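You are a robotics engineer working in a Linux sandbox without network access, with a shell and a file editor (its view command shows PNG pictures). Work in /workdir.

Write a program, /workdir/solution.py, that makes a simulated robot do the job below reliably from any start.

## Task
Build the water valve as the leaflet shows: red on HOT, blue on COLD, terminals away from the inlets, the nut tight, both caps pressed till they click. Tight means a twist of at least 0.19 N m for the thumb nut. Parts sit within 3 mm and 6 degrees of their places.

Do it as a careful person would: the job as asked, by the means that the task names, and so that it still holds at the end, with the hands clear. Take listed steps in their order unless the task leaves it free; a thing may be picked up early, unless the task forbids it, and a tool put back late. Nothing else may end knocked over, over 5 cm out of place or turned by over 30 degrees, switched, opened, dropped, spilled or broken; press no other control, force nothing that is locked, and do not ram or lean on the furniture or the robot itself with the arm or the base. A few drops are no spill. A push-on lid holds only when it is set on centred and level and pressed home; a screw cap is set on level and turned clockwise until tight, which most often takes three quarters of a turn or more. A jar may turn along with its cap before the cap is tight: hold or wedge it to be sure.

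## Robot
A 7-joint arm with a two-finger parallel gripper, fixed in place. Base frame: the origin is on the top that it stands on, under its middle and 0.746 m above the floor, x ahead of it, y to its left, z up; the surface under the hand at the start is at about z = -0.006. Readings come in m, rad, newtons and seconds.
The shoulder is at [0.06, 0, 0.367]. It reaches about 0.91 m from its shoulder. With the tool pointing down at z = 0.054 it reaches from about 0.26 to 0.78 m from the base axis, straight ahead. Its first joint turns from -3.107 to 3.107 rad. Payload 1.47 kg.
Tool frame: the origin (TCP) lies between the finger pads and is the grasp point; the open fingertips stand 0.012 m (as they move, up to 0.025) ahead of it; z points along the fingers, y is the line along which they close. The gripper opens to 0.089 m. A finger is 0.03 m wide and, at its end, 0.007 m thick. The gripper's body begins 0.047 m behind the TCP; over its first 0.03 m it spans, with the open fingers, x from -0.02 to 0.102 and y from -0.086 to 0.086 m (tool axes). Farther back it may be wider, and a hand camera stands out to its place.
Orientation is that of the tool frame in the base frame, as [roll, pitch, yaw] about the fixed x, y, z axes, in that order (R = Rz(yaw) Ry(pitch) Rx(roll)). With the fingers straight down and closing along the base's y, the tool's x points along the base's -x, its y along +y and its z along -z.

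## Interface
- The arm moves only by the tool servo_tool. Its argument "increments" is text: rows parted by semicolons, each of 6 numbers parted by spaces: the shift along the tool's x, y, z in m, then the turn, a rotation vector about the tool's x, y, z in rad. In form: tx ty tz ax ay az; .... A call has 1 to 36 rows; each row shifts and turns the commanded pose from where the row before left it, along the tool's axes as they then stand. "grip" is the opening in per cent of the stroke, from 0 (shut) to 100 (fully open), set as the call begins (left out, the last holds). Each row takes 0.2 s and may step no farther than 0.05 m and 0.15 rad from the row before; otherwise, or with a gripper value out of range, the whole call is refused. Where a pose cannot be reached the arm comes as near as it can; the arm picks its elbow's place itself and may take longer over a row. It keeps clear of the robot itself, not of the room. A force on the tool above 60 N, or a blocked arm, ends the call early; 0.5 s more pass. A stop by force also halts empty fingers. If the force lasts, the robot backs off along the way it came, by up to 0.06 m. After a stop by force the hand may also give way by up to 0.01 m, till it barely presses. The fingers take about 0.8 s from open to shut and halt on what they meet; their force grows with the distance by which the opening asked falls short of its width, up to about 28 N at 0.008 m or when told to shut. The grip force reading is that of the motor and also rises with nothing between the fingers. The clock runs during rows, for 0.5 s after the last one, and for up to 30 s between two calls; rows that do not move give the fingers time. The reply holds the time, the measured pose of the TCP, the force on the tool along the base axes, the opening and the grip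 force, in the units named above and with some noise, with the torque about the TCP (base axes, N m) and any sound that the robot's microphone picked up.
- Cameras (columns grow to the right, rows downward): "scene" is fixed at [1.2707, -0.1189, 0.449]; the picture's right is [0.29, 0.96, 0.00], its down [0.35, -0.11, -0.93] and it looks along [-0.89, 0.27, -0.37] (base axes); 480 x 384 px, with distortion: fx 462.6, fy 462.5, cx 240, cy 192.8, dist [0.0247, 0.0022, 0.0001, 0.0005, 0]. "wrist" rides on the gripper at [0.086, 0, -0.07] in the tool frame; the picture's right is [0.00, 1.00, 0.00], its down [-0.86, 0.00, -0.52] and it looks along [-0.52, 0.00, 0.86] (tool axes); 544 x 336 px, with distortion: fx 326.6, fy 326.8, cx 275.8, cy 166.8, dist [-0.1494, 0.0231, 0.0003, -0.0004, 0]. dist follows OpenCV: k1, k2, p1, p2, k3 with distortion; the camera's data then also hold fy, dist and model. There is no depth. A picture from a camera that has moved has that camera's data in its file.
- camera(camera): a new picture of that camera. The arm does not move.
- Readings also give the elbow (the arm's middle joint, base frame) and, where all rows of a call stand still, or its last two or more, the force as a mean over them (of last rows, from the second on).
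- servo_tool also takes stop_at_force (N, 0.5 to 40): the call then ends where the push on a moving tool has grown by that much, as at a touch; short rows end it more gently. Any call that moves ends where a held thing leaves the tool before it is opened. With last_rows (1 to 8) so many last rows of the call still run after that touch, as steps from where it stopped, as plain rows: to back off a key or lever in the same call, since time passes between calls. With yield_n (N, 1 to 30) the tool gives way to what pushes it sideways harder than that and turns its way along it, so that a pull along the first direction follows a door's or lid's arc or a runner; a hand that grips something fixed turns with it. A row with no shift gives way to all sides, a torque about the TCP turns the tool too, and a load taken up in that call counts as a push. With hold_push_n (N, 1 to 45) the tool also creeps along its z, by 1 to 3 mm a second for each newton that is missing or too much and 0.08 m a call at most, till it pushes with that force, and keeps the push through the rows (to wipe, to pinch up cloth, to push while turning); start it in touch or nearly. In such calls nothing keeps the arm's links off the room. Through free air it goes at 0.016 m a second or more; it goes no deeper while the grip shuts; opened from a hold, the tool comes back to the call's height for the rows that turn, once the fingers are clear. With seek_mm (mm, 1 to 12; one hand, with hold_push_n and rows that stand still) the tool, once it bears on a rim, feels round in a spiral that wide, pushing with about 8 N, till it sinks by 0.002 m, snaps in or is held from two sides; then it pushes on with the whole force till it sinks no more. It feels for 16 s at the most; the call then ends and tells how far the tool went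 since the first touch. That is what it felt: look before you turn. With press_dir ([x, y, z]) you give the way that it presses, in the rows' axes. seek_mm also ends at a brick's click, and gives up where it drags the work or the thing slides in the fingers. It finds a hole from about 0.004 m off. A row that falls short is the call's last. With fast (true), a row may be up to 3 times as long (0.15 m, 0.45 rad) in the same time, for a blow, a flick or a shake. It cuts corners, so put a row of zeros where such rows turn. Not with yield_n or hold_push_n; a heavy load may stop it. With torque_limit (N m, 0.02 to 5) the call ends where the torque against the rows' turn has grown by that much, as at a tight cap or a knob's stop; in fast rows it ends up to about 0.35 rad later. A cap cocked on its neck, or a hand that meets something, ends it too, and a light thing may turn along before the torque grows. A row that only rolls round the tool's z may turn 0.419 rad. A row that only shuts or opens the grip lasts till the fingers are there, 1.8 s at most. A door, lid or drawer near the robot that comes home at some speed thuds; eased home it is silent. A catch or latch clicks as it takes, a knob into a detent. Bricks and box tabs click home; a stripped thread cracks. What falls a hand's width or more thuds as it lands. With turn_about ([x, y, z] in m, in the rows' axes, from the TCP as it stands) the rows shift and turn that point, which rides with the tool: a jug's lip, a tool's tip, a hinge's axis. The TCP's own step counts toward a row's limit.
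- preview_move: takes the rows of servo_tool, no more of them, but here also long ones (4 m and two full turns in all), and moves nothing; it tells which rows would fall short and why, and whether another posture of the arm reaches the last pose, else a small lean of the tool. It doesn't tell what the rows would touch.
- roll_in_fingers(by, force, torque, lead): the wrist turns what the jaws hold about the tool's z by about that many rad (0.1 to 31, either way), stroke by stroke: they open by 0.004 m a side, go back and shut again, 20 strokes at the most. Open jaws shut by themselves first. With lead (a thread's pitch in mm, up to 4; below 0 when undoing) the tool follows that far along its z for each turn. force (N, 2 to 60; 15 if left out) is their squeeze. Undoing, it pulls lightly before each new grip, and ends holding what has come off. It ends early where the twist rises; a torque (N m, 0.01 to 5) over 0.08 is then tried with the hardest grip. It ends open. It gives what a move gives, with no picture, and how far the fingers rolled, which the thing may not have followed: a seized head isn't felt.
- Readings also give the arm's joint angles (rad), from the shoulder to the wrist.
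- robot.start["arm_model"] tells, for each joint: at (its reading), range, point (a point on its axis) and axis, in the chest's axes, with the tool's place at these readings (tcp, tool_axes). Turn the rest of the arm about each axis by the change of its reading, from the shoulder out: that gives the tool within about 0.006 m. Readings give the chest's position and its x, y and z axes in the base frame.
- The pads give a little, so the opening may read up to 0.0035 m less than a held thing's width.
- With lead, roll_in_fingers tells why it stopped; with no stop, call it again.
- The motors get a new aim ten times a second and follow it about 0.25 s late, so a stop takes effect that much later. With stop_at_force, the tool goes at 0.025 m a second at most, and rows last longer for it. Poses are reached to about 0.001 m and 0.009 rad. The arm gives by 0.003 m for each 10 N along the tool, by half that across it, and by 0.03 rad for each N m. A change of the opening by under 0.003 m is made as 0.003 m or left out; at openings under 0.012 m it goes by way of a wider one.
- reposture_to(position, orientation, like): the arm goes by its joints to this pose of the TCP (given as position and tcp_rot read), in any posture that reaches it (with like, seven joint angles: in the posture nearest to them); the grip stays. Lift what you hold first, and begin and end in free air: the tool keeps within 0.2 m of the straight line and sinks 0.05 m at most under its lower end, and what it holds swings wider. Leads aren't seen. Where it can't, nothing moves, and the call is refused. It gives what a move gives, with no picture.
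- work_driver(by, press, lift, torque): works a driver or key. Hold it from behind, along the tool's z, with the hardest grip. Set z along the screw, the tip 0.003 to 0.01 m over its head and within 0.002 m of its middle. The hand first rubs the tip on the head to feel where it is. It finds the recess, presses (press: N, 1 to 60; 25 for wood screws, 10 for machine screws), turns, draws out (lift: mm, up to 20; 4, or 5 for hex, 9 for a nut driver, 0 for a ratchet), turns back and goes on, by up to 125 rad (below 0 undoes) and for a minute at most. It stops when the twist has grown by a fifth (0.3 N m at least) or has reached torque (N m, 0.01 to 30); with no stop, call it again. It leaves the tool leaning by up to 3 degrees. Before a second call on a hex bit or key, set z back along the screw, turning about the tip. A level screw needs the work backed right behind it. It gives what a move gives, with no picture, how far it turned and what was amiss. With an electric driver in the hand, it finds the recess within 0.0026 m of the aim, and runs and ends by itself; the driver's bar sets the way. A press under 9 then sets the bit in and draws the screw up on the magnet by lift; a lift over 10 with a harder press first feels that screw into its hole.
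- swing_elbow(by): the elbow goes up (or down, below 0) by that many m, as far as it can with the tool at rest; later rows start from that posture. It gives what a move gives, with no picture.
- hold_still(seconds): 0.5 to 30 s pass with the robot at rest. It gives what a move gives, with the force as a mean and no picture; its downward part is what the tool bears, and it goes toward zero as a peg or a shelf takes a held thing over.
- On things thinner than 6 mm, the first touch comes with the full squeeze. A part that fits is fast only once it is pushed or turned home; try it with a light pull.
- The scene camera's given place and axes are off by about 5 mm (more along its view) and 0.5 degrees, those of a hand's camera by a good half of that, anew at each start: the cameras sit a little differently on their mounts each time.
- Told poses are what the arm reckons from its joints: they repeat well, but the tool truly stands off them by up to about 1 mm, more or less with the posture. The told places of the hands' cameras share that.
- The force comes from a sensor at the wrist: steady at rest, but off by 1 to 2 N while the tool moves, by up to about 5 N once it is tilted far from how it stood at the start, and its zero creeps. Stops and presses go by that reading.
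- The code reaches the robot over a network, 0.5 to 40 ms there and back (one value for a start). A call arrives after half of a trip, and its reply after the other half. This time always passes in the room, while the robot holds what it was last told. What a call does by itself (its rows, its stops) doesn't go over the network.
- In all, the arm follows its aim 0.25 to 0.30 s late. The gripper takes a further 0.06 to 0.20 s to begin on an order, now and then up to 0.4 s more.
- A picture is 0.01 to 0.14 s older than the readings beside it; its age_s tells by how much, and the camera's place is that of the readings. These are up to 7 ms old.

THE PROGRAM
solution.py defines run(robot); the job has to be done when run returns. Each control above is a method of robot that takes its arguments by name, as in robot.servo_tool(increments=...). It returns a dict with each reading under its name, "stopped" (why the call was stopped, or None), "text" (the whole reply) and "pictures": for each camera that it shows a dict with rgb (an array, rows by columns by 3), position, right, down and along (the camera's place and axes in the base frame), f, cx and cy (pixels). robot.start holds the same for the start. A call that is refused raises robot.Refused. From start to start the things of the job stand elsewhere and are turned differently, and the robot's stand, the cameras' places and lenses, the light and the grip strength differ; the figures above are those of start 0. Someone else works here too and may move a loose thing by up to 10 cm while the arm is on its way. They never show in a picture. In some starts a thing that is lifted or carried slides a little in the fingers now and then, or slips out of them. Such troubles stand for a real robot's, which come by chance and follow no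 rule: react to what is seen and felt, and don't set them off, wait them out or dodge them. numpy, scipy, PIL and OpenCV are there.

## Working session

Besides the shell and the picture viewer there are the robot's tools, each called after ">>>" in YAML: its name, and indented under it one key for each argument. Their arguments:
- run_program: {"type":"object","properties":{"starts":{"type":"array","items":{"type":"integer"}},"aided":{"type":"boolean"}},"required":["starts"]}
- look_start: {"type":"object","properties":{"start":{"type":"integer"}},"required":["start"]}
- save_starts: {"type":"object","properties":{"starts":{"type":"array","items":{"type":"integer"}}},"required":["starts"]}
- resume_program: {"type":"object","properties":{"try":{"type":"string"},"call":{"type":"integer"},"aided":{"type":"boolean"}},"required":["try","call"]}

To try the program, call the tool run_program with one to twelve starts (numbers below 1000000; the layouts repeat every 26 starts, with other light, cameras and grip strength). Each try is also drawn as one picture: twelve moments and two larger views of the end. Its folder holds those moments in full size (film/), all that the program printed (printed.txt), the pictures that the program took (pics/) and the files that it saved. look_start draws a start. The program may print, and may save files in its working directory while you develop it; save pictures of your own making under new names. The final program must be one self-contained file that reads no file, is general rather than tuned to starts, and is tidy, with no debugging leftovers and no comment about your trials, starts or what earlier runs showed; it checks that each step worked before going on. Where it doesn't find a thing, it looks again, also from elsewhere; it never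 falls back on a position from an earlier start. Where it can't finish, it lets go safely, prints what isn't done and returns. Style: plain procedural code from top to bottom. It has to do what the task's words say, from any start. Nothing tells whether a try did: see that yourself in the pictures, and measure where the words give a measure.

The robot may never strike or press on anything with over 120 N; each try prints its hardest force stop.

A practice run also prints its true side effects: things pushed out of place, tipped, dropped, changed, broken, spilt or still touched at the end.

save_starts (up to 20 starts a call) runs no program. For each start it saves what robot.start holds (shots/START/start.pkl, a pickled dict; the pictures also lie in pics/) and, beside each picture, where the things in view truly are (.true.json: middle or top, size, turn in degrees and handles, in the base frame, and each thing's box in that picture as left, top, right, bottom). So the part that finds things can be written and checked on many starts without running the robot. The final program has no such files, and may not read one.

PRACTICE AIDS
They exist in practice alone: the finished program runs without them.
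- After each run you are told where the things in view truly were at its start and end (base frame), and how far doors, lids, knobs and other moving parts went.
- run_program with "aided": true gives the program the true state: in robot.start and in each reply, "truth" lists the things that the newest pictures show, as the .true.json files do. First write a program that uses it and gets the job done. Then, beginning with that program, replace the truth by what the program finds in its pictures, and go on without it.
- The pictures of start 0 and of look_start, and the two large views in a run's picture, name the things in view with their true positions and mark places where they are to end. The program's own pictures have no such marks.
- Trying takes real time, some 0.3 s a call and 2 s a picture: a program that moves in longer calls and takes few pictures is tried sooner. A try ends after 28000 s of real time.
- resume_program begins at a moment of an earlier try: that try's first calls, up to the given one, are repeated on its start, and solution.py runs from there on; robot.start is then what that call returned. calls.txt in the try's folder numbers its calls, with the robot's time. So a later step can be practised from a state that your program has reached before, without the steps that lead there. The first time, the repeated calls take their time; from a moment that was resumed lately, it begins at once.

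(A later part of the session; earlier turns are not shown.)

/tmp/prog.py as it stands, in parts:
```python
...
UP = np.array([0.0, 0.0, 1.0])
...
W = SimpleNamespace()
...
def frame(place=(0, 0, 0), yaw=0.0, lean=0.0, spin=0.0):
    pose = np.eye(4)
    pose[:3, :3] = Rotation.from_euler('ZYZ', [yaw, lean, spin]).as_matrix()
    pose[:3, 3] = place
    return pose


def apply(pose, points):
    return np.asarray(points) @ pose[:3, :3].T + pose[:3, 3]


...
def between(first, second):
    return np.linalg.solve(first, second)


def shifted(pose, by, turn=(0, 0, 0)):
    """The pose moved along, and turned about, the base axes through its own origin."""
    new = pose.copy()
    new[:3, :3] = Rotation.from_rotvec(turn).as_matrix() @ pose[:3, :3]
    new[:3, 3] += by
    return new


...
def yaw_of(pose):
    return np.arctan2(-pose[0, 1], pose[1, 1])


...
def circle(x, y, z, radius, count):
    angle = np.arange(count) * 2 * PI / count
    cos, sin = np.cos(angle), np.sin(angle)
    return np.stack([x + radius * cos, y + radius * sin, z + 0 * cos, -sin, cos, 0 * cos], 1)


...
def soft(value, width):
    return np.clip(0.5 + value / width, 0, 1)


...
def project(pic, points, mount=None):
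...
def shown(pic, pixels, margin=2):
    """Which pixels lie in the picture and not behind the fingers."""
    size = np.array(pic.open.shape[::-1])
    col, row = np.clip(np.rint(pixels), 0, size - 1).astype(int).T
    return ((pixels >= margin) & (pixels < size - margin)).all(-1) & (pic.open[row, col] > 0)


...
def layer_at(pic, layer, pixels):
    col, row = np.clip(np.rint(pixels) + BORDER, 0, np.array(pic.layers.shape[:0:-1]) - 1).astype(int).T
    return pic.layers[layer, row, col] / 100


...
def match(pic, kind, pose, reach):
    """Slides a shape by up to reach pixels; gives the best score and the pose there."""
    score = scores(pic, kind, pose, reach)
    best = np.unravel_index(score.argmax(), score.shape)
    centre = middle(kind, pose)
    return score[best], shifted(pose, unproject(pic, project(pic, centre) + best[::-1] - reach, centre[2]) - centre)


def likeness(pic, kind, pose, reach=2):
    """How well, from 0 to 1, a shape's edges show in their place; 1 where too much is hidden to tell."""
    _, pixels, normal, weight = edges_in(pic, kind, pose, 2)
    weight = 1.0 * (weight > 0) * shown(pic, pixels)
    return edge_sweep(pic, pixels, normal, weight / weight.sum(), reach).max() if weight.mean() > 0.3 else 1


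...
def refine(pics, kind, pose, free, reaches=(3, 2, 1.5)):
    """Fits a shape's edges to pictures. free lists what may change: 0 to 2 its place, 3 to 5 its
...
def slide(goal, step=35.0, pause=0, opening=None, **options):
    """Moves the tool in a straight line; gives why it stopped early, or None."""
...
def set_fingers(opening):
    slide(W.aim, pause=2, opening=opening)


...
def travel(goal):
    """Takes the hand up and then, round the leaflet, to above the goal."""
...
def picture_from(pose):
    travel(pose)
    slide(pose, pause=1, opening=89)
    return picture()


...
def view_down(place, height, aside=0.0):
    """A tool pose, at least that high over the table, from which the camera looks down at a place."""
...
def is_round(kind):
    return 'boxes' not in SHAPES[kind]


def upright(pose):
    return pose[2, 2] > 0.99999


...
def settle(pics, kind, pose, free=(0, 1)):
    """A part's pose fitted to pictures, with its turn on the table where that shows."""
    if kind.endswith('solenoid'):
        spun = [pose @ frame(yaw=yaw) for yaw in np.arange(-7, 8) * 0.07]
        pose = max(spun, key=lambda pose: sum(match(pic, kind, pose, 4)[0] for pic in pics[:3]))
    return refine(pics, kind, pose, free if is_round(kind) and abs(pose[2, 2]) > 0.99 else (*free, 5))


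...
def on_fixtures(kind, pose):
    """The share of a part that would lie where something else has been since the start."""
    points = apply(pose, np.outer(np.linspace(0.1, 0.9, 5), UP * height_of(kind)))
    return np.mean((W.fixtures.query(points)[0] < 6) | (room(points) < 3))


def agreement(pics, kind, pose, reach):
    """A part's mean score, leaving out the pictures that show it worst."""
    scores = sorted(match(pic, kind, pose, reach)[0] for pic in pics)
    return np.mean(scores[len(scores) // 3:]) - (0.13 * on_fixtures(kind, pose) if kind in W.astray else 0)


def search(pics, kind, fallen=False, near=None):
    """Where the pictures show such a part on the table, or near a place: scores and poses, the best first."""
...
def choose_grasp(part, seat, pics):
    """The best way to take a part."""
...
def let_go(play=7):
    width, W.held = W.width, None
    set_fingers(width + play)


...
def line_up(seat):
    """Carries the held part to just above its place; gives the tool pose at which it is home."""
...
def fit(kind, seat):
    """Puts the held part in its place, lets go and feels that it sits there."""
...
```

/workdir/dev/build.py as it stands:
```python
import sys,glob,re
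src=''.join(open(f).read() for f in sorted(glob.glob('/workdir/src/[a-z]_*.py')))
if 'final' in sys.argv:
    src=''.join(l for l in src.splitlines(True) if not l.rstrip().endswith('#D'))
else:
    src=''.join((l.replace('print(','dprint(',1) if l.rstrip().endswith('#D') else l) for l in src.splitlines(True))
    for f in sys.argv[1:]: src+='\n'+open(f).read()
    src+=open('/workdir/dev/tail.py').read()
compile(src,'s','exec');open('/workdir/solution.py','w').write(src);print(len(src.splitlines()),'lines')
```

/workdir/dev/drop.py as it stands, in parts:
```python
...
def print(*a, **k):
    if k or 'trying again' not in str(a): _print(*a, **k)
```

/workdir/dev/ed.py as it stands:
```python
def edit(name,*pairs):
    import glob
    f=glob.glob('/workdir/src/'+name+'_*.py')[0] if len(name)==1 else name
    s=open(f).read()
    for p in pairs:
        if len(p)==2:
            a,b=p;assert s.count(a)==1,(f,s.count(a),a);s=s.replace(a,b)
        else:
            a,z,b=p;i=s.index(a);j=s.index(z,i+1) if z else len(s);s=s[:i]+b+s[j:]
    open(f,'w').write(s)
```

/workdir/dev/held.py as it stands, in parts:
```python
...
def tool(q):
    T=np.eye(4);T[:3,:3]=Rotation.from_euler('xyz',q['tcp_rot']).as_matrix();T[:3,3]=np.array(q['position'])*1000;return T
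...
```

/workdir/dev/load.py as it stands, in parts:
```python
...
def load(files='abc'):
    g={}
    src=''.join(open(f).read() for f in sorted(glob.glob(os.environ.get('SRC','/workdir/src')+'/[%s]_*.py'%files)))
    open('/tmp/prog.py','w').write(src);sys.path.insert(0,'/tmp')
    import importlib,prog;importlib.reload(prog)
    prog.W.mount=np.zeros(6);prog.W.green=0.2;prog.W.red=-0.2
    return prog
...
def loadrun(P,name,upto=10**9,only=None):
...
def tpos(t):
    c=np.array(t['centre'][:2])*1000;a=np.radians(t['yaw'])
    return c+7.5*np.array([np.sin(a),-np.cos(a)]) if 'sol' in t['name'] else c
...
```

```bash
cd /workdir/dev; cat load.py zc.py t9.py; cat calls.py trk.py sy.py
```

```text
import os,sys,glob,pickle,time,numpy as np,cv2
def load(files='abc'):
    g={}
    src=''.join(open(f).read() for f in sorted(glob.glob(os.environ.get('SRC','/workdir/src')+'/[%s]_*.py'%files)))
    open('/tmp/prog.py','w').write(src);sys.path.insert(0,'/tmp')
    import importlib,prog;importlib.reload(prog)
    prog.W.mount=np.zeros(6);prog.W.green=0.2;prog.W.red=-0.2
    return prog
def topic(P,r,m):
    T=np.eye(4);T[:3,:3]=P.Rotation.from_euler('xyz',m['tcp_rot']).as_matrix();T[:3,3]=np.array(m['position'])*1000
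    p=P.prepare(r['pictures']['wrist'],T,m['width']*1000);p.rgb=r['pictures']['wrist']['rgb'];p.truth=r.get('truth');p.T=T;return p
def draw(P,pic,items,scale=1.5):
    im=cv2.resize(pic.rgb[...,::-1].copy(),None,fx=scale,fy=scale,interpolation=cv2.INTER_CUBIC)
    for kind,pose,label in items:
        _,px,_,w=P.edges_in(pic,kind,pose,2)
        for q in px[w>0]:
            if abs(q).max()<3000: cv2.circle(im,tuple(np.round((q+.5)*scale-.5).astype(int).tolist()),0 if scale<2.5 else 1,(255,0,255),-1)
        if label and abs(px).max()<3000: cv2.putText(im,label,tuple((px.min(0)*scale).astype(int).tolist()),0,0.4,(0,255,255),1)
    return im
def loadrun(P,name,upto=10**9,only=None):
    d=glob.glob('/workdir/runs/'+name)[0];L,st=pickle.load(open(d+'/log.pkl','rb'))
    files=sorted(glob.glob(d+'/pics/*_wrist.png'),key=lambda f:int(f.split('/')[-1].split('_')[0]))
    files=files[len(files)-sum(1 for l in L if l[1]=='camera'):];pics=[];m=None;i=0;truth=[]
    vars(P.W).update(st)
    for n,name,k,q,stk,s in L:
        if n>upto: break
        for t in q.get('truth') or []:
            if not any(t['name']==o['name'] and np.linalg.norm(np.subtract(t['centre'],o['centre']))<0.005 for o in truth): truth.append(t)
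        if name=='camera':
            if only is None or only(n,stk):
                shot=dict(q['shot'],rgb=cv2.imread(files[i])[...,::-1]);p=topic(P,{'pictures':{'wrist':shot},'truth':q.get('truth')},m);p.n=n;p.stk=stk;p.state=s;pics.append(p)
            i+=1
        elif 'position' in q: m=q
    P.W.pics=pics
    return pics,truth
NAMES={'valve diaphragm':'diaphragm','valve plunger':'plunger','red dust cap':'red cap','blue dust cap':'blue cap'}
def tpos(t):
    c=np.array(t['centre'][:2])*1000;a=np.radians(t['yaw'])
    return c+7.5*np.array([np.sin(a),-np.cos(a)]) if 'sol' in t['name'] else c
np.set_printoptions(suppress=True,linewidth=220,precision=2)
# zc.py cols size R run:call[:name] ... crops round the valve (or named truth item)
from load import *
from mont import mont
P=load('abcdefg');W=P.W
cols,S,R=map(int,sys.argv[1:4]);ims=[]
for a in sys.argv[4:]:
    r,ns,*nm=a.split(':');lo,hi=(list(map(int,ns.split('-')))*2)[:2] if '-' in ns else (int(ns),int(ns))
    pics,_=loadrun(P,r.replace('/','_start'),hi,lambda n,s:lo<=n)
    for p in pics:
        c=P.apply(W.valve,(0,-30,30))
        if nm:
            cs=[np.array(t['centre'])*1000 for t in p.truth if nm[0] in t['name']]
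            c=min(cs,key=lambda c:np.linalg.norm(P.project(p,c)-(272,190))) if cs else P.unproject(p,(272,190),W.table)
        px=P.project(p,c);k=S/2/(R*326/np.linalg.norm(c-p.told[:3,3]))
        im=cv2.warpAffine(p.rgb[...,::-1].copy(),np.array([[k,0,S/2-k*px[0]],[0,k,S/2-k*px[1]]]),(S,S),flags=cv2.INTER_CUBIC)
        im=(255*(im/255.)**0.8).astype(np.uint8);cv2.putText(im,'%s:%d'%(r,p.n),(2,14),0,.5,(0,255,255));ims.append(im)
mont(ims,'/tmp/m.png',cols)
from load import *
P=load('abcdefg');W=P.W
H={'diaphragm':8.5,'plunger':16,'guide tube':27.5,'thumb nut':8.5,'inlet screen':11.3}
N=0;quiet={}
for d in sorted(glob.glob('/workdir/runs/02[36]_*')+glob.glob('/workdir/runs/015_*')):
  r=d.split('/')[-1]
  pics,_=loadrun(P,r,only=lambda n,s:any('line_up' in x for x in s));txt=open(d+'/dev.txt').read().splitlines()
  for p in pics:
    h=p.state['held'];k=h.kind
    if k=='yoke plate': continue
    c=p.T@np.linalg.inv(h.grip);N+=1
    cands=[p.T@P.frame((x,0,z))@np.linalg.inv(h.grip) for x,z in P.grid(np.arange(-6,6.1,1.5),np.arange(-1.5,6.1,1.5))]
    cands.sort(key=lambda q:-P.likeness(p,k,q,1))
    f=max((P.refine([p],k,q,range(5),(2,1.5)) for q in cands[:3]),key=lambda q:P.likeness(p,k,q,1))
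    a,b=P.likeness(p,k,c,1),P.likeness(p,k,f,1)
    ts=[t for t in p.truth if NAMES.get(t['name'],t['name'])==k and abs(t['centre'][2]*1000-P.middle(k,c)[2])<10]
    tr=(np.append(tpos(ts[0]),ts[0]['centre'][2]*1000)-P.middle(k,c))@p.T[:3,:3] if ts else np.zeros(3)
    m=(P.middle(k,f)-P.middle(k,c))@p.T[:3,:3];tl=np.degrees(np.arccos(min(f[2,2],1)))
    if b-a>.13 or np.linalg.norm(tr)>2.6 or ts and 1<ts[0]['tilt']<178:
        i=[j for j,l in enumerate(txt) if l.startswith('#%d '%p.n)][-1]
        print(r[1:3],r[9:],p.n,k[:9],'%.2f %.2f'%(a,b),m.round(1),'%.0f'%tl,'true',tr.round(1),ts and ts[0]['tilt'],*[l.split()[1]+l.split(']')[0][-5:] for l in txt[i+1:i+5] if l.split()[1] in('in','seek','top')])
    else: quiet.setdefault(k.split()[-1],[]).append([*m,tl,b-a,a])
print(N)
for k,v in quiet.items(): print(k,np.mean(v,0),np.std(v,0))
import pickle,sys,numpy as np,glob
np.set_printoptions(suppress=True,linewidth=220,precision=2)
d=glob.glob('/workdir/runs/'+sys.argv[1])[0];L,st=pickle.load(open(d+'/log.pkl','rb'))
a,b=(int(sys.argv[2]),int(sys.argv[3])) if len(sys.argv)>3 else (len(L)-int(sys.argv[2]),len(L))
for n,name,k,q,stk,_ in L:
    if not a<=n<=b: continue
    o={x:(round(y,1) if isinstance(y,float) else y) for x,y in k.items() if x not in('increments','position','like','orientation','camera')}
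    w='<'.join(s.split(':')[0] for s in stk if not s.startswith(('servo','slide','swing','picture:')))[:48]
    if 'refused' in q: print(n,name,w,'REFUSED',q['refused'],np.array(k.get('position',0))*1000,np.array(k.get('like',0)))
    elif name=='camera': print(n,'cam',w)
    else: print(n,name[:5],w,o or '',(np.array(q['position'])*1000).round(1),'w%.1f'%(q['width']*1000),'F',np.array(q['contact_force']).round(0),q.get('heard') or '',(q['stopped'] or '')[:45],np.array(q['joint angles']) if 'q' in sys.argv else '')
import pickle,sys,numpy as np,glob
np.set_printoptions(suppress=True,linewidth=220,precision=2)
for d in sorted(glob.glob('/workdir/runs/'+sys.argv[1])):
  L,st=pickle.load(open(d+'/log.pkl','rb'));last=None;V=st['valve'];vy=np.degrees(np.arctan2(V[1,0],V[0,0]));print(d)
  lo=int(sys.argv[3]) if len(sys.argv)>3 else 0
  for n,name,k,q,stk,_ in L:
    ts=[(tuple(((np.array(t['centre'])*1000-V[:3,3])@V[:3,:3]).round().astype(int).tolist()),round((t['yaw']-vy+180)%360-180),t['tilt']) for t in q.get('truth') or [] if sys.argv[2] in t['name']]
    if ts and ts!=last and n>=lo: print(' ',n,name[:6],'<'.join(s.split(':')[0] for s in stk if not s.startswith(('servo','slide','swing','picture:')))[:30],*ts);last=ts
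import pickle,sys,numpy as np,glob
for d in sorted(sum([glob.glob('/workdir/runs/'+a+'/log.pkl') for a in sys.argv[1:]],[])):
  L,st=pickle.load(open(d,'rb'));V=st['valve'];vy=np.degrees(np.arctan2(V[1,0],V[0,0]))
  for nm in ('red sol','blue sol'):
    out=[];last=None
    for n,name,k,q,stk,_ in L:
      for t in q.get('truth') or []:
        if nm in t['name']:
          p=(np.array(t['centre'])*1000-V[:3,3])@V[:3,:3];y=round((t['yaw']-vy+180)%360-180)
          if abs(p[0])<40 and abs(p[1])<15 and 65<p[2]<125 and y!=last:
            out.append('%s%d:%d'%([s.split(':')[0] for s in stk if not s.startswith(('servo','slide','swing','set_f'))][0][:5],n,y));last=y
    if out: print(d[14:-8],nm[:3],*out[:16])
```

```bash
cd /workdir/dev; cat > g1.py <<'E'
from load import *
P=load('abcdefg');W=P.W
# colour statistics of solenoids / caps under glare
rows=[]
for r in sys.argv[1:]:
  for d in sorted(glob.glob('/workdir/runs/'+r)):
    n=d.split('/')[-1]
    pics,tr=loadrun(P,n,only=lambda n,s:any('survey' in x or 'look_on_table' in x for x in s))
    for p in pics:
        logs=np.log(cv2.GaussianBlur(np.float32(p.rgb),(0,0),.9)+6)
        for t in p.truth or []:
            if ('sol' in t['name'] or 'cap' in t['name']) and t['centre'][2]*1000<W.table+25:
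                c=np.append(tpos(t),W.table+26);px=P.project(p,P.circle(*c,11,16)[:,:3])
                if P.shown(p,px).all():
                    c_,r_=np.rint(px).astype(int).T;v=np.median(logs[r_,c_],0);col=P.RED if 'red' in t['name'] else P.BLUE
                    s=np.mean(P.layer_at(p,col,px))
                    if s<.6: print(n,p.n,t['name'],'%.2f'%s,'rgb',(np.exp(v)-6).round(),'red %.2f blue %.2f'%(v[0]-v[1],v[2]-v[1]),'table',np.median(p.rgb.reshape(-1,3),0))
E
python3 g1.py '026*' | head -70
```

```text
026_start45 22 red solenoid 0.05 rgb [254. 206. 186.] red 0.21 blue -0.10 table [138. 161. 116.]
026_start47 10 blue solenoid 0.23 rgb [139. 176. 221.] red -0.22 blue 0.22 table [126. 160. 109.]
026_start47 13 blue solenoid 0.07 rgb [138. 169. 209.] red -0.20 blue 0.20 table [119. 153. 105.]
026_start47 19 red solenoid 0.09 rgb [214. 170. 135.] red 0.22 blue -0.22 table [120. 151. 108.]
026_start47 22 blue dust cap 0.48 rgb [111. 152. 187.] red -0.30 blue 0.20 table [135. 170. 121.]
026_start47 25 blue dust cap 0.31 rgb [121. 162. 196.] red -0.28 blue 0.18 table [136. 173. 122.]
026_start47 102 blue solenoid 0.24 rgb [141. 179. 225.] red -0.23 blue 0.22 table [128. 164. 112.]
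026_start47 315 blue solenoid 0.11 rgb [145. 178. 220.] red -0.20 blue 0.20 table [126. 159. 111.]
026_start47 378 blue dust cap 0.27 rgb [121. 161. 194.] red -0.28 blue 0.18 table [132. 171. 119.]
026_start47 600 blue dust cap 0.30 rgb [120. 160. 194.] red -0.28 blue 0.19 table [132. 171. 120.]
026_start49 13 blue solenoid 0.03 rgb [150. 171. 225.] red -0.13 blue 0.26 table [119. 154. 118.]
026_start50 22 blue solenoid 0.00 rgb [188. 205. 232.] red -0.08 blue 0.12 table [158. 176. 143.]
026_start50 25 blue solenoid 0.00 rgb [163. 188. 222.] red -0.14 blue 0.16 table [152. 170. 138.]
026_start50 202 blue solenoid 0.00 rgb [169. 191. 223.] red -0.12 blue 0.15 table [150. 167. 135.]
026_start50 205 blue solenoid 0.00 rgb [169. 195. 230.] red -0.14 blue 0.16 table [157. 176. 143.]
026_start50 315 blue solenoid 0.00 rgb [169. 196. 232.] red -0.15 blue 0.16 table [154. 174. 140.]
026_start50 413 blue solenoid 0.00 rgb [161. 190. 226.] red -0.16 blue 0.17 table [155. 175. 141.]
026_start50 438 blue solenoid 0.00 rgb [189. 215. 250.] red -0.13 blue 0.15 table [171. 191. 155.]
026_start50 441 blue solenoid 0.00 rgb [174. 201. 237.] red -0.14 blue 0.16 table [162. 182. 148.]
026_start50 462 blue solenoid 0.00 rgb [178. 196. 224.] red -0.09 blue 0.13 table [153. 171. 139.]
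026_start50 465 blue solenoid 0.00 rgb [170. 196. 232.] red -0.14 blue 0.16 table [159. 178. 145.]
026_start50 517 blue solenoid 0.00 rgb [185. 213. 251.] red -0.14 blue 0.16 table [171. 193. 156.]
026_start51 19 blue solenoid 0.00 rgb [146. 161. 194.] red -0.09 blue 0.18 table [127. 141. 113.]
026_start54 10 blue solenoid 0.00 rgb [176. 223. 252.] red -0.23 blue 0.12 table [197. 224. 187.]
026_start54 13 red solenoid 0.00 rgb [255. 254. 248.] red 0.00 blue -0.02 table [195. 217. 185.]
026_start54 13 blue dust cap 0.00 rgb [183. 226. 255.] red -0.21 blue 0.12 table [195. 217. 185.]
026_start54 22 red dust cap 0.00 rgb [255. 214. 174.] red 0.17 blue -0.20 table [206. 228. 195.]
026_start54 25 red dust cap 0.55 rgb [255. 185. 142.] red 0.31 blue -0.25 table [197. 219. 187.]
026_start54 69 blue solenoid 0.21 rgb [158. 221. 255.] red -0.32 blue 0.14 table [204. 233. 197.]
026_start54 190 blue solenoid 0.00 rgb [185. 232. 255.] red -0.22 blue 0.09 table [194. 222. 188.]
026_start54 228 blue solenoid 0.00 rgb [202. 248. 255.] red -0.20 blue 0.03 table [209. 237. 201.]
026_start54 321 blue dust cap 0.00 rgb [191. 235. 255.] red -0.20 blue 0.08 table [202. 227. 193.]
026_start54 330 red dust cap 0.00 rgb [255. 233. 193.] red 0.09 blue -0.18 table [210. 233. 199.]
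026_start54 333 red dust cap 0.08 rgb [255. 204. 160.] red 0.22 blue -0.24 table [212. 237. 203.]
026_start54 381 red dust cap 0.13 rgb [255. 202. 163.] red 0.23 blue -0.21 table [202. 226. 192.]
026_start54 386 red dust cap 0.01 rgb [255. 212. 172.] red 0.18 blue -0.20 table [204. 228. 194.]
026_start54 448 blue dust cap 0.08 rgb [168. 216. 255.] red -0.24 blue 0.16 table [187. 212. 178.]
026_start54 510 red dust cap 0.45 rgb [255. 190. 149.] red 0.29 blue -0.24 table [196. 219. 188.]
```

```bash
cd /workdir/dev; cp -r ../src src_v2; cat > /tmp/e.py <<'E'
from ed import edit
edit('c',("""    classes = [table, thing, soft(red - 0.3, 0.2), soft(blue - red - 0.5, 0.2) * soft(blue - 0.14, 0.1),
""","""    glare = 0.75 * thing * soft(logs[..., 1] - np.median(logs[..., 1]) + 0.1, 0.15) * soft(blue + 0.32, 0.1)
    classes = [table, thing, np.maximum(soft(red - 0.3, 0.2), glare * soft(red - 0.11, 0.08)),
               np.maximum(soft(blue - red - 0.5, 0.2) * soft(blue - 0.14, 0.1), glare * soft(blue - red - 0.19, 0.08) * soft(blue - 0.04, 0.08)),
"""))
edit('e',("""def agreement(pics, kind, pose, reach):
    \"\"\"A part's mean score, leaving out the pictures that show it worst.\"\"\"
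    scores = sorted(match(pic, kind, pose, reach)[0] for pic in pics)
    return np.mean(scores[len(scores) // 3:]) - (0.13 * on_fixtures(kind, pose) if kind in W.astray else 0)
""","""def agreement(pics, kind, pose, reach):
    \"\"\"A part's mean score, leaving out the pictures that show it worst.\"\"\"
    ranked = sorted(match(pic, kind, pose, reach)[0] for pic in pics)
    return np.mean(ranked[len(ranked) // 3:]) - (0.13 * on_fixtures(kind, pose) if W.wary else 0)
"""),
("""    for height, least in ((None, 0.45), (230, 0.4), (300, 0.3), (180, 0.2)):
        if height:""","""    for height, least, enough, W.wary in ((None, 0.45, 0.5, kind in W.astray), (230, 0.4, 0.5, True),
                                          (300, 0.3, 0.44, True), (180, 0.2, 0.42, False)):
        if height:"""),
("            if score > (0.5 if least > 0.35 else 0.44):","            if score > enough:"),
("            empty.append(hunch.pose)\n","            if score < 0.44:\n                empty.append(hunch.pose)\n"))
edit('z',("astray=set())","astray=set(), wary=False)"))
edit('f',("    if not is_round(kind) and upright(pose):\n        gripped","    if kind == 'yoke plate' and upright(pose):\n        gripped"),
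("""    if slide(shifted(W.aim, lift * UP), step=5, stop_at_force=8):
""","""    slide(shifted(W.aim, 4 * UP), step=2, pause=1)
    if slide(shifted(W.aim, (lift - 4) * UP), step=5, stop_at_force=8):
"""))
edit('g',("""    carried = W.tool @ np.linalg.inv(held.grip)
    valve =""","""    carried = W.tool @ np.linalg.inv(held.grip)
    if held.kind in IN_PLAIN_SIGHT:
        seen = refine([pic], held.kind, carried, range(6), (12, 8, 5, 3, 2))
        print('  refit', between(carried, seen)[:3, 2:].T.ravel(), np.array([likeness(pic, held.kind, pose, 1) for pose in (carried, seen)]))  #D
        if looks and likeness(pic, held.kind, seen, 1) > likeness(pic, held.kind, carried, 1) + 0.1:
            held.grip = between(seen, W.tool)
            return line_up(seat, looks - 1)
    valve ="""),("def line_up(seat):","def line_up(seat, looks=2):"),
("""Carries the held part to just above its place; gives the tool pose at which it is home.""","""Carries the held part to just above its place and looks whether it slid in the fingers; gives
    the tool pose at which it is home."""),
("""    if W.tool[2, 3] - home[2, 3] > enough + 5:
""","""    if kind == 'yoke plate' or W.tool[2, 3] - home[2, 3] > min(enough + 5, depth - 1.2):
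"""),
("def square_up(","def fit(",'''def square_up(kind, seat):
    """Looks at the terminals of a seated solenoid and turns it until they point the right way."""
    for _ in range(5):
        pics = [picture_from(view_down(apply(seat, (0, 15, 0)), 145, aside)) for aside in (-30, 30)]
        pose = max((seat @ frame(yaw=yaw) for yaw in np.arange(-15, 16) * 0.1), key=lambda pose: agreement(pics, kind, pose, 4))
        askew = yaw_of(between(seat, settle(pics, kind, pose)))
        print('  askew', round(np.degrees(askew), 1), round(float(agreement(pics, kind, pose, 4)), 2))  #D
        if abs(askew) < 0.035:
            return
        grasp = choose_grasp(SimpleNamespace(kind=kind, pose=seat @ frame(yaw=askew)), seat, [])
        travel(grasp.tool)
        slide(grasp.tool @ frame((0, 0, -50)), opening=grasp.opening, pause=3)
        slide(grasp.tool @ frame((0, 0, -4)), step=4, stop_at_force=3)
        if W.tool[2, 3] < grasp.tool[2, 3] + 9:
            set_fingers(0)
            slide(seat @ frame(yaw=-askew) @ between(seat, W.aim), pause=1)
            let_go(5)
        else:
            W.misses.append(grasp.tool)
        slide(W.aim @ frame((0, 0, -50)), step=10)
    print(f'{kind}: its terminals could not be seen to stand square')


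'''),("square_up(kind, seat, home)\n    W.fitted","square_up(kind, seat)\n    W.fitted"))
edit('a',("REVERSIBLE = ('plunger', 'yoke plate')\n","REVERSIBLE = ('plunger', 'yoke plate')\nIN_PLAIN_SIGHT = ('yoke plate', 'thumb nut', 'red cap', 'blue cap')\n"))
E
PYTHONPATH=. python3 /tmp/e.py; python3 - <<'E'
import glob,re
for f in sorted(glob.glob('/workdir/runs/02[36]_*/dev.txt')):
    L=open(f).read().splitlines();kind=None
    out=[]
    for l in L:
        m=re.search(r'locate (\w+ ?[a-z]*)',l)
        if m: kind=m.group(1).strip()
        if kind in('thumb nut','yoke plate','diaphragm') and l.split()[1] in('in','seek'): out.append(kind[:3]+' '+l.split()[1]+l.split(']')[0][-6:])
    print(f[14:-8],out[:12])
E
time python3 tg.py '01[1-3]_*' new
```

```text
023_start36 ['dia in4 0.47', 'dia in  0.8 ', 'yok in  5.5 ', 'thu in 12.37', 'thu seek  5.67']
023_start40 ['dia in -0.23', 'dia in  6.99', 'dia seek  1.09', 'yok in  4.18', 'thu in  6.3 ']
023_start41 ['dia in  0.01', 'dia in -0.4 ', 'yok in4 2.7 ', 'thu in 12.22', 'thu seek  5.72']
023_start42 ['dia in  0.28']
023_start43 ['dia in -0.72', 'dia in7 5.33', 'dia seek -0.87', 'yok in  3.9 ']
023_start44 ['dia in  0.28', 'dia in -0.38', 'yok in 16.53', 'yok in 16.03', 'yok in7 5.73', 'thu in  5.9 ']
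026_start45 ['dia in -1.62', 'dia in -0.3 ', 'yok in2 4.73', 'thu in  6.6 ']
026_start46 ['dia in -0.32', 'dia in  5.31', 'dia seek -1.09', 'yok in7 4.52', 'thu in8 5.78']
026_start47 ['dia in5 5.97', 'dia seek -1.43', 'dia in -0.54', 'yok in7 5.56', 'thu in 10.61', 'thu seek 10.21']
026_start48 ['dia in  6.  ', 'dia seek  0.4 ', 'dia in  6.79', 'dia seek -0.01', 'yok in4 5.94', 'thu in  5.95']
026_start49 ['dia in -0.37', 'dia in  0.72', 'yok in8 4.06', 'thu in  7.02']
026_start50 ['dia in1 0.28', 'dia in2 0.47']
026_start51 ['dia in -0.51', 'dia in6 0.11', 'yok in 16.5 ', 'yok in 15.8 ', 'yok in 15.8 ', 'yok in 17.  ', 'yok in 16.6 ', 'yok in 16.7 ', 'yok in 16.5 ', 'yok in 16.3 ', 'yok in 16.1 ', 'yok in 15.9 ']
026_start54 ['dia in  6.6 ', 'dia seek  0.4 ', 'dia in -0.91', 'yok in4 5.76', 'thu in 11.45', 'thu seek  5.65']multiprocessing.pool.RemoteTraceback: 
"""
Traceback (most recent call last):
  File "/workdir/dev/tg.py", line 12, in f
    P.find_leaflet(pics);P.take_stock(pics);pickle.dump((W.leaflet,W.loose),open(d+'/stock.pkl','wb'))
                         ~~~~~~~~~~~~^^^^^^
  File "/tmp/prog.py", line 867, in take_stock
    for kind in kinds for fallen in range(1 + (kind == sought)) for score, pose in search(pics, kind, fallen)
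                                                                                   ~~~~~~^^^^^^^^^^^^^^^^^^^^
  File "/tmp/prog.py", line 844, in search
    if score > 0.3 and views and agreement(views, kind, pose, 5) > 0.3:
                                 ~~~~~~~~~^^^^^^^^^^^^^^^^^^^^^^
  File "/tmp/prog.py", line 829, in agreement
    return np.mean(ranked[len(ranked) // 3:]) - (0.13 * on_fixtures(kind, pose) if W.wary else 0)
                                                                                   ^^^^^^
AttributeError: 'types.SimpleNamespace' object has no attribute 'wary'
"""

The above exception was the direct cause of the following exception:

Traceback (most recent call last):
  File "/workdir/dev/tg.py", line 33, in <module>
    with Pool(2) as p: p.map(f,sorted(glob.glob('/workdir/runs/'+sys.argv[1])),1)
                       ~~~~~^^^^^^^^^^^^^^^^^^^^^^^^^^^^^^^^^^^^^^^^^^^^^^^^^^^^^
AttributeError: 'types.SimpleNamespace' object has no attribute 'wary'

real	0m17.090s
user	0m32.714s
sys	0m0.632s
```

```bash
cd /workdir/dev; sed -i 's/prog.W.mount=np.zeros(6);/prog.W.mount=np.zeros(6);prog.W.wary=False;/' load.py; time python3 tg.py '01[1-3]_*' new
```

```text
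18 20 6 spot [ -58. -288.]
19 20 7 spot [ 123. -256.]
24 17 5 spot [  -9. -258.]; plunger p0.54
25 20 6 spot [  89. -263.]
104 21 6 spot [  57. -280.]
105 18 7 spot [  71. -260.]; plunger p0.51; blue solenoid c23.5 r679 t0.00 o21 ; inlet screen p0.55
107 17 6 spot [-269. -261.]; plunger p0.50
106 21 7 spot [ -65. -278.]; inlet screen p0.54
108 17 6 spot [   6. -284.]; plunger p0.54; blue solenoid c11.8 r786 t-0.80 o12 STAGE
109 19 6 spot [ -10. -303.]
110 19 6 spot [ 156. -248.]; inlet screen p0.53
111 18 6 spot [  61. -255.]
112 19 6 spot [ -19. -311.]; plunger p0.43; plunger p0.40
113 18 7 spot [ 173. -257.]; blue solenoid p0.46; blue solenoid c13.4 r582 t0.00 o13 STAGE
115 18 5 spot [ 132. -255.]
114 22 6 spot [ 166. -263.]
117 16 6 spot [  20. -290.]
116 19 6 spot [ 154. -255.]; inlet screen p0.55
118 17 6 spot [  -4. -313.]; plunger p0.55
119 17 6 spot [  90. -305.]; plunger p0.55
120 18 6 spot [ 164. -269.]
121 16 6 spot [-242. -163.]; blue solenoid c32.6 r141 t-0.45 o28 STAGE
125 21 6 spot [ -68. -280.]
124 23 7 spot [ 161. -278.]; blue solenoid p0.51; inlet screen p0.51; inlet screen c10.7 r143 t0.30 o13 STAGE
126 18 6 spot [ -22. -261.]
127 19 6 spot [   7. -304.]
real	5m46.878s
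user	11m18.045s
sys	0m0.702s
```

```bash
cd /workdir/dev; python3 build.py
```

```text
1504 lines
```

>>> run_program:
  starts: [50,55,56,57,58,59,60,61]
  aided: true

```text
start 50: the program ran to its end; ended at 1078 s after 662 calls; force stops 0; side effects: none; picture: runs/027_start50/film.png
truly, at the start (base frame, m): 
truly, at the end (base frame, m): 
blue solenoid: it slipped out of the fingers; trying again
The valve is built.
real 1025 cpu 81 mem 296

start 55: the program ran to its end; ended at 1245 s after 762 calls; force stops 0; side effects: none; picture: runs/027_start55/film.png
truly, at the start (base frame, m): valve diaphragm middle [0.523, 0.184, 0.0], turned -150.0 degrees; valve plunger middle [0.399, -0.068, 0.008], turned 111.0 degrees; guide tube middle [0.334, 0.129, 0.019], turned 17.0 degrees; red solenoid middle [0.192, -0.253, 0.005], turned 117.0 degrees; inlet screen middle [0.569, 0.261, 0.003], turned -70.0 degrees; valve diaphragm middle [0.628, 0.061, 0.0], turned -8.0 degrees; valve plunger middle [0.776, 0.245, 0.008], turned -111.0 degrees; guide tube middle [0.311, 0.228, 0.019], turned -12.0 degrees; blue solenoid middle [0.141, -0.188, 0.005], turned -32.0 degrees; inlet screen middle [0.654, 0.214, 0.003], turned 0.0 degrees; yoke plate middle [0.309, -0.131, 0.005], turned -163.0 degrees; red dust cap middle [0.259, 0.126, 0.005], turned -83.0 degrees; blue dust cap middle [0.429, 0.243, 0.005], turned -155.0 degrees; thumb nut middle [0.159, -0.092, 0.0], turned 166.0 degrees; leaflet middle [0.694, -0.1, 0.124], turned -129.0 degrees; plate rest middle [0.309, -0.131, -0.002], turned -163.0 degrees
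truly, at the end (base frame, m): guide tube middle [0.471, 0.057, 0.058], turned 9.0 degrees; red solenoid middle [0.477, 0.051, 0.062], turned -139.0 degrees; guide tube middle [0.427, 0.02, 0.058], turned -32.0 degrees; blue solenoid middle [0.432, 0.014, 0.062], turned -140.0 degrees; yoke plate middle [0.449, 0.039, 0.077], turned -140.0 degrees; red dust cap middle [0.438, 0.097, 0.055], turned -163.0 degrees; blue dust cap middle [0.394, 0.059, 0.055], turned 124.0 degrees; thumb nut middle [0.449, 0.038, 0.087], turned 122.0 degrees; plate rest middle [0.309, -0.131, -0.002], turned -163.0 degrees; plunger holder middle [0.622, 0.12, -0.001], turned -140.0 degrees; leaflet middle [0.694, -0.1, 0.124], turned -129.0 degrees
The valve is built.
real 1177 cpu 82 mem 284

start 56: the program ran to its end; ended at 1079 s after 846 calls; force stops 0; side effects: none; picture: runs/027_start56/film.png
truly, at the start (base frame, m): valve diaphragm middle [0.378, 0.227, 0.001], turned -110.0 degrees; valve plunger middle [0.196, 0.027, 0.008], turned 70.0 degrees; guide tube middle [0.448, -0.028, 0.02], turned 46.0 degrees; red solenoid middle [0.739, 0.13, 0.005], turned -67.0 degrees; inlet screen middle [0.337, 0.091, 0.004], turned 136.0 degrees; valve diaphragm middle [0.377, 0.148, 0.001], turned 95.0 degrees; valve plunger middle [0.628, 0.088, 0.008], turned -81.0 degrees; guide tube middle [0.549, 0.251, 0.02], turned 163.0 degrees; blue solenoid middle [0.824, 0.188, 0.005], turned 13.0 degrees; inlet screen middle [0.47, 0.202, 0.004], turned -163.0 degrees; yoke plate middle [0.711, 0.203, 0.006], turned -16.0 degrees; red dust cap middle [0.87, 0.025, 0.005], turned -8.0 degrees; blue dust cap middle [0.591, -0.042, 0.005], turned -72.0 degrees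; thumb nut middle [0.716, -0.036, 0.001], turned 164.0 degrees
truly, at the end (base frame, m): valve diaphragm middle [0.52, 0.15, 0.037], turned -125.0 degrees; valve plunger middle [0.196, 0.027, 0.008], turned 70.0 degrees; guide tube middle [0.448, -0.028, 0.02], turned 46.0 degrees; red solenoid middle [0.739, 0.13, 0.005], turned -67.0 degrees; inlet screen middle [0.337, 0.091, 0.004], turned 136.0 degrees; valve diaphragm middle [0.461, 0.145, 0.037], turned 94.0 degrees; valve plunger middle [0.462, 0.146, 0.047], turned -67.0 degrees; guide tube middle [0.549, 0.251, 0.02], turned 163.0 degrees; blue solenoid middle [0.824, 0.188, 0.005], turned 13.0 degrees; inlet screen middle [0.47, 0.202, 0.004], turned -163.0 degrees; yoke plate middle [0.711, 0.203, 0.006], turned -16.0 degrees; red dust cap middle [0.87, 0.025, 0.005], turned -8.0 degrees; blue dust cap middle [0.591, -0.042, 0.005], turned -72.0 degrees; thumb nut middle [0.716, -0.036, 0.001], turned 164.0 degrees; plunger holder middle [0.302, 0.181, -0.001], turned 5.0 degrees; leaflet middle [0.45, 0.402, 0.125], turned 10.0 degrees
plunger: it is no longer where it was seen; trying again
plunger: it is no longer where it was seen; trying again
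Stopped: it was not found. Not fitted: plunger, guide tube, guide tube, red solenoid, blue solenoid, yoke plate, thumb nut, inlet screen, inlet screen, red cap, blue cap
real 994 cpu 197 mem 312

start 57: the program ran to its end; ended at 1314 s after 629 calls; force stops 0; side effects: none; picture: runs/027_start57/film.png
truly, at the start (base frame, m): valve diaphragm middle [0.736, -0.121, 0.007], turned -175.0 degrees; valve plunger middle [0.761, -0.214, 0.015], turned -61.0 degrees; guide tube middle [0.671, 0.043, 0.026], turned 121.0 degrees; red solenoid middle [0.373, 0.076, 0.012], turned -24.0 degrees; inlet screen middle [0.589, 0.085, 0.01], turned 64.0 degrees; valve diaphragm middle [0.618, 0.002, 0.007], turned 120.0 degrees; valve plunger middle [0.602, 0.049, 0.015], turned 164.0 degrees; guide tube middle [0.645, -0.213, 0.026], turned -102.0 degrees; blue solenoid middle [0.355, -0.12, 0.012], turned 131.0 degrees; inlet screen middle [0.523, -0.232, 0.01], turned 125.0 degrees; yoke plate middle [0.324, -0.196, 0.012], turned -177.0 degrees; red dust cap middle [0.421, -0.179, 0.012], turned -10.0 degrees; blue dust cap middle [0.339, -0.294, 0.012], turned 173.0 degrees; thumb nut middle [0.473, 0.046, 0.007], turned 64.0 degrees; plate rest middle [0.324, -0.196, 0.005], turned -177.0 degrees; leaflet middle [0.613, -0.38, 0.132], turned -171.0 degrees
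truly, at the end (base frame, m): guide tube middle [0.574, -0.139, 0.065], turned 107.0 degrees; red solenoid middle [0.574, -0.147, 0.07], turned -176.0 degrees; guide tube middle [0.516, -0.145, 0.065], turned -95.0 degrees; blue solenoid middle [0.518, -0.153, 0.07], turned -173.0 degrees; yoke plate middle [0.544, -0.142, 0.084], turned -175.0 degrees; red dust cap middle [0.567, -0.087, 0.062], turned -63.0 degrees; blue dust cap middle [0.51, -0.094, 0.062], turned 171.0 degrees; thumb nut middle [0.545, -0.142, 0.094], turned -57.0 degrees; plate rest middle [0.324, -0.196, 0.005], turned -177.0 degrees; plunger holder middle [0.734, -0.168, 0.006], turned -173.0 degrees; leaflet middle [0.613, -0.38, 0.132], turned -171.0 degrees
red solenoid: the fingers shut to 41 mm; trying again
thumb nut: the pads slide on it, so that its twist could not be confirmed
inlet screen: it is no longer where it was seen; trying again
The valve is built.
real 1490 cpu 67 mem 273

start 58: the program ran to its end; ended at 1033 s after 598 calls; force stops 0; side effects: none; picture: runs/027_start58/film.png
truly, at the start (base frame, m): valve diaphragm middle [0.361, 0.129, 0.005], turned 13.0 degrees; valve plunger middle [0.293, -0.019, 0.012], turned -113.0 degrees; guide tube middle [0.255, -0.043, 0.024], turned 108.0 degrees; red solenoid middle [0.545, -0.12, 0.009], turned -65.0 degrees; inlet screen middle [0.478, -0.038, 0.008], turned -35.0 degrees; valve diaphragm middle [0.321, -0.187, 0.005], turned 162.0 degrees; valve plunger middle [0.333, 0.194, 0.012], turned 91.0 degrees; guide tube middle [0.402, -0.253, 0.024], turned -81.0 degrees; blue solenoid middle [0.482, -0.435, 0.009], turned 168.0 degrees; inlet screen middle [0.249, 0.113, 0.008],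 turned 70.0 degrees; yoke plate middle [0.617, -0.223, 0.01], turned -73.0 degrees; red dust cap middle [0.68, -0.194, 0.009], turned 139.0 degrees; blue dust cap middle [0.596, -0.3, 0.009], turned 39.0 degrees; thumb nut middle [0.474, -0.269, 0.005], turned -116.0 degrees; leaflet middle [0.582, 0.079, 0.129], turned -54.0 degrees; plunger holder middle [0.348, 0.055, 0.003], turned -51.0 degrees
truly, at the end (base frame, m): guide tube middle [0.409, -0.095, 0.063], turned 89.0 degrees; red solenoid middle [0.416, -0.091, 0.067], turned -53.0 degrees; guide tube middle [0.446, -0.141, 0.063], turned -71.0 degrees; blue solenoid middle [0.452, -0.137, 0.067], turned -50.0 degrees; yoke plate middle [0.428, -0.118, 0.082], turned -52.0 degrees; red dust cap middle [0.369, -0.129, 0.059], turned -154.0 degrees; blue dust cap middle [0.406, -0.174, 0.059], turned 108.0 degrees; thumb nut middle [0.428, -0.118, 0.092], turned -135.0 degrees; plate rest middle [0.617, -0.223, 0.002], turned -73.0 degrees; plunger holder middle [0.348, 0.055, 0.003], turned -51.0 degrees; leaflet middle [0.582, 0.079, 0.129], turned -54.0 degrees
The valve is built.
real 1037 cpu 63 mem 268

start 59: the program ran to its end; ended at 1053 s after 622 calls; force stops 0; side effects: none; picture: runs/027_start59/film.png
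truly, at the start (base frame, m): valve diaphragm middle [0.127, 0.273, 0.003], turned 27.0 degrees; valve plunger middle [0.311, -0.021, 0.011], turned 103.0 degrees; guide tube middle [0.359, -0.003, 0.022], turned 168.0 degrees; red solenoid middle [0.466, 0.057, 0.008], turned -13.0 degrees; inlet screen middle [0.337, 0.191, 0.006], turned 120.0 degrees; valve diaphragm middle [0.362, 0.077, 0.003], turned 99.0 degrees; valve plunger middle [0.585, 0.21, 0.011], turned -42.0 degrees; guide tube middle [0.194, 0.169, 0.022], turned 70.0 degrees; blue solenoid middle [0.571, 0.276, 0.008], turned -179.0 degrees; inlet screen middle [0.321, 0.135, 0.006], turned -47.0 degrees; yoke plate middle [0.691, 0.185, 0.008], turned -8.0 degrees; red dust cap middle [0.702, 0.359, 0.008], turned -109.0 degrees; blue dust cap middle [0.605, 0.1, 0.008], turned -20.0 degrees; thumb nut middle [0.786, 0.123, 0.003], turned 121.0 degrees; plate rest middle [0.691, 0.185, 0.001], turned -8.0 degrees; plunger holder middle [0.3, 0.241, 0.002], turned -2.0 degrees
truly, at the end (base frame, m): guide tube middle [0.454, 0.189, 0.061], turned -176.0 degrees; red solenoid middle [0.455, 0.196, 0.066], turned -6.0 degrees; guide tube middle [0.512, 0.187, 0.061], turned 68.0 degrees; blue solenoid middle [0.512, 0.194, 0.066], turned -1.0 degrees; yoke plate middle [0.483, 0.188, 0.08], turned -2.0 degrees; red dust cap middle [0.452, 0.137, 0.058], turned -46.0 degrees; blue dust cap middle [0.51, 0.135, 0.058], turned 59.0 degrees; thumb nut middle [0.483, 0.188, 0.09], turned 80.0 degrees; plate rest middle [0.691, 0.185, 0.001], turned -8.0 degrees; plunger holder middle [0.3, 0.241, 0.002], turned -2.0 degrees; leaflet middle [0.402, 0.446, 0.128], turned 5.0 degrees
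The valve is built.
real 1063 cpu 65 mem 279

start 60: the program ran to its end; ended at 1086 s after 657 calls; force stops 0; side effects: none; picture: runs/027_start60/film.png
truly, at the start (base frame, m): valve diaphragm middle [0.446, 0.37, 0.002], turned 27.0 degrees; valve plunger middle [0.717, 0.425, 0.009], turned 88.0 degrees; guide tube middle [0.568, 0.203, 0.021], turned -85.0 degrees; red solenoid middle [0.261, 0.279, 0.006], turned -123.0 degrees; inlet screen middle [0.544, 0.354, 0.004], turned 47.0 degrees; valve diaphragm middle [0.482, 0.457, 0.002], turned -111.0 degrees; valve plunger middle [0.609, 0.443, 0.009], turned -32.0 degrees; guide tube middle [0.32, 0.22, 0.021], turned 7.0 degrees; blue solenoid middle [0.332, 0.356, 0.006], turned -10.0 degrees; inlet screen middle [0.433, 0.433, 0.004], turned -109.0 degrees; yoke plate middle [0.337, 0.087, 0.007], turned -153.0 degrees; red dust cap middle [0.286, 0.0, 0.006], turned 174.0 degrees; blue dust cap middle [0.263, 0.152, 0.006], turned -80.0 degrees; thumb nut middle [0.208, -0.032, 0.002], turned 104.0 degrees; leaflet middle [0.645, 0.022, 0.126], turned -147.0 degrees; plate rest middle [0.337, 0.087, -0.001], turned -153.0 degrees
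truly, at the end (base frame, m): guide tube middle [0.476, 0.231, 0.06], turned -79.0 degrees; red solenoid middle [0.482, 0.226, 0.064], turned -133.0 degrees; guide tube middle [0.436, 0.19, 0.06], turned -8.0 degrees; blue solenoid middle [0.441, 0.185, 0.064], turned -133.0 degrees; yoke plate middle [0.456, 0.21, 0.078], turned -134.0 degrees; red dust cap middle [0.438, 0.267, 0.056], turned 130.0 degrees; blue dust cap middle [0.398, 0.226, 0.056], turned -164.0 degrees; thumb nut middle [0.455, 0.21, 0.088], turned 83.0 degrees; plate rest middle [0.337, 0.087, -0.001], turned -153.0 degrees; plunger holder middle [0.619, 0.309, 0.0], turned -134.0 degrees; leaflet middle [0.645, 0.022, 0.126], turned -147.0 degrees
The valve is built.
real 1030 cpu 72 mem 293

start 61: the program ran to its end; ended at 2870 s after 2133 calls; force stops 0; side effects: none; picture: runs/027_start61/film.png
truly, at the start (base frame, m): valve diaphragm middle [0.29, -0.025, 0.008], turned 49.0 degrees; valve plunger middle [0.439, 0.134, 0.016], turned 28.0 degrees; guide tube middle [0.57, -0.117, 0.027], turned 170.0 degrees; red solenoid middle [0.681, -0.335, 0.013], turned 11.0 degrees; inlet screen middle [0.237, 0.201, 0.011], turned 0.0 degrees; valve diaphragm middle [0.224, 0.014, 0.008], turned 122.0 degrees; valve plunger middle [0.253, 0.12, 0.016], turned -150.0 degrees; guide tube middle [0.302, 0.236, 0.027], turned 124.0 degrees; blue solenoid middle [0.556, -0.302, 0.013], turned 130.0 degrees; inlet screen middle [0.479, 0.063, 0.011], turned -40.0 degrees; yoke plate middle [0.67, -0.096, 0.013], turned -40.0 degrees; red dust cap middle [0.311, -0.206, 0.013], turned -140.0 degrees; blue dust cap middle [0.63, -0.193, 0.013], turned -126.0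 degrees; thumb nut middle [0.311, -0.098, 0.008], turned 141.0 degrees; plate rest middle [0.67, -0.096, 0.006], turned -40.0 degrees; plunger holder middle [0.343, 0.14, 0.016], turned -41.0 degrees
truly, at the end (base frame, m): guide tube middle [0.474, -0.036, 0.066], turned 159.0 degrees; red solenoid middle [0.435, 0.007, 0.071], turned -40.0 degrees; inlet screen middle [0.237, 0.201, 0.011], turned 0.0 degrees; guide tube middle [0.43, 0.001, 0.066], turned 63.0 degrees; blue solenoid middle [0.479, -0.031, 0.071], turned -41.0 degrees; inlet screen middle [0.479, 0.063, 0.011], turned -40.0 degrees; yoke plate middle [0.452, -0.018, 0.085], turned -41.0 degrees; red dust cap middle [0.311, -0.206, 0.013], turned -140.0 degrees; blue dust cap middle [0.63, -0.193, 0.013], turned -126.0 degrees; thumb nut middle [0.452, -0.017, 0.095], turned 80.0 degrees; plunger holder middle [0.343, 0.14, 0.016], turned -41.0 degrees; leaflet middle [0.62, 0.206, 0.132], turned -48.0 degrees; plate rest middle [0.67, -0.096, 0.006], turned -40.0 degrees
diaphragm: it is no longer where it was seen; trying again
thumb nut: it fell off the stud; trying again
thumb nut: it slipped out of the fingers; trying again
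thumb nut: it slipped out of the fingers; trying again
thumb nut: it is caught; trying again
thumb nut: it is caught; trying again
thumb nut: it slipped out of the fingers; trying again
thumb nut: it slipped out of the fingers; trying again
thumb nut: it slipped out of the fingers; trying again
thumb nut: it slipped out of the fingers; trying again
thumb nut: it is caught; trying again
Stopped: it went wrong too often. Not fitted: thumb nut, inlet screen, inlet screen, red cap, blue cap
real 2529 cpu 380 mem 410
```

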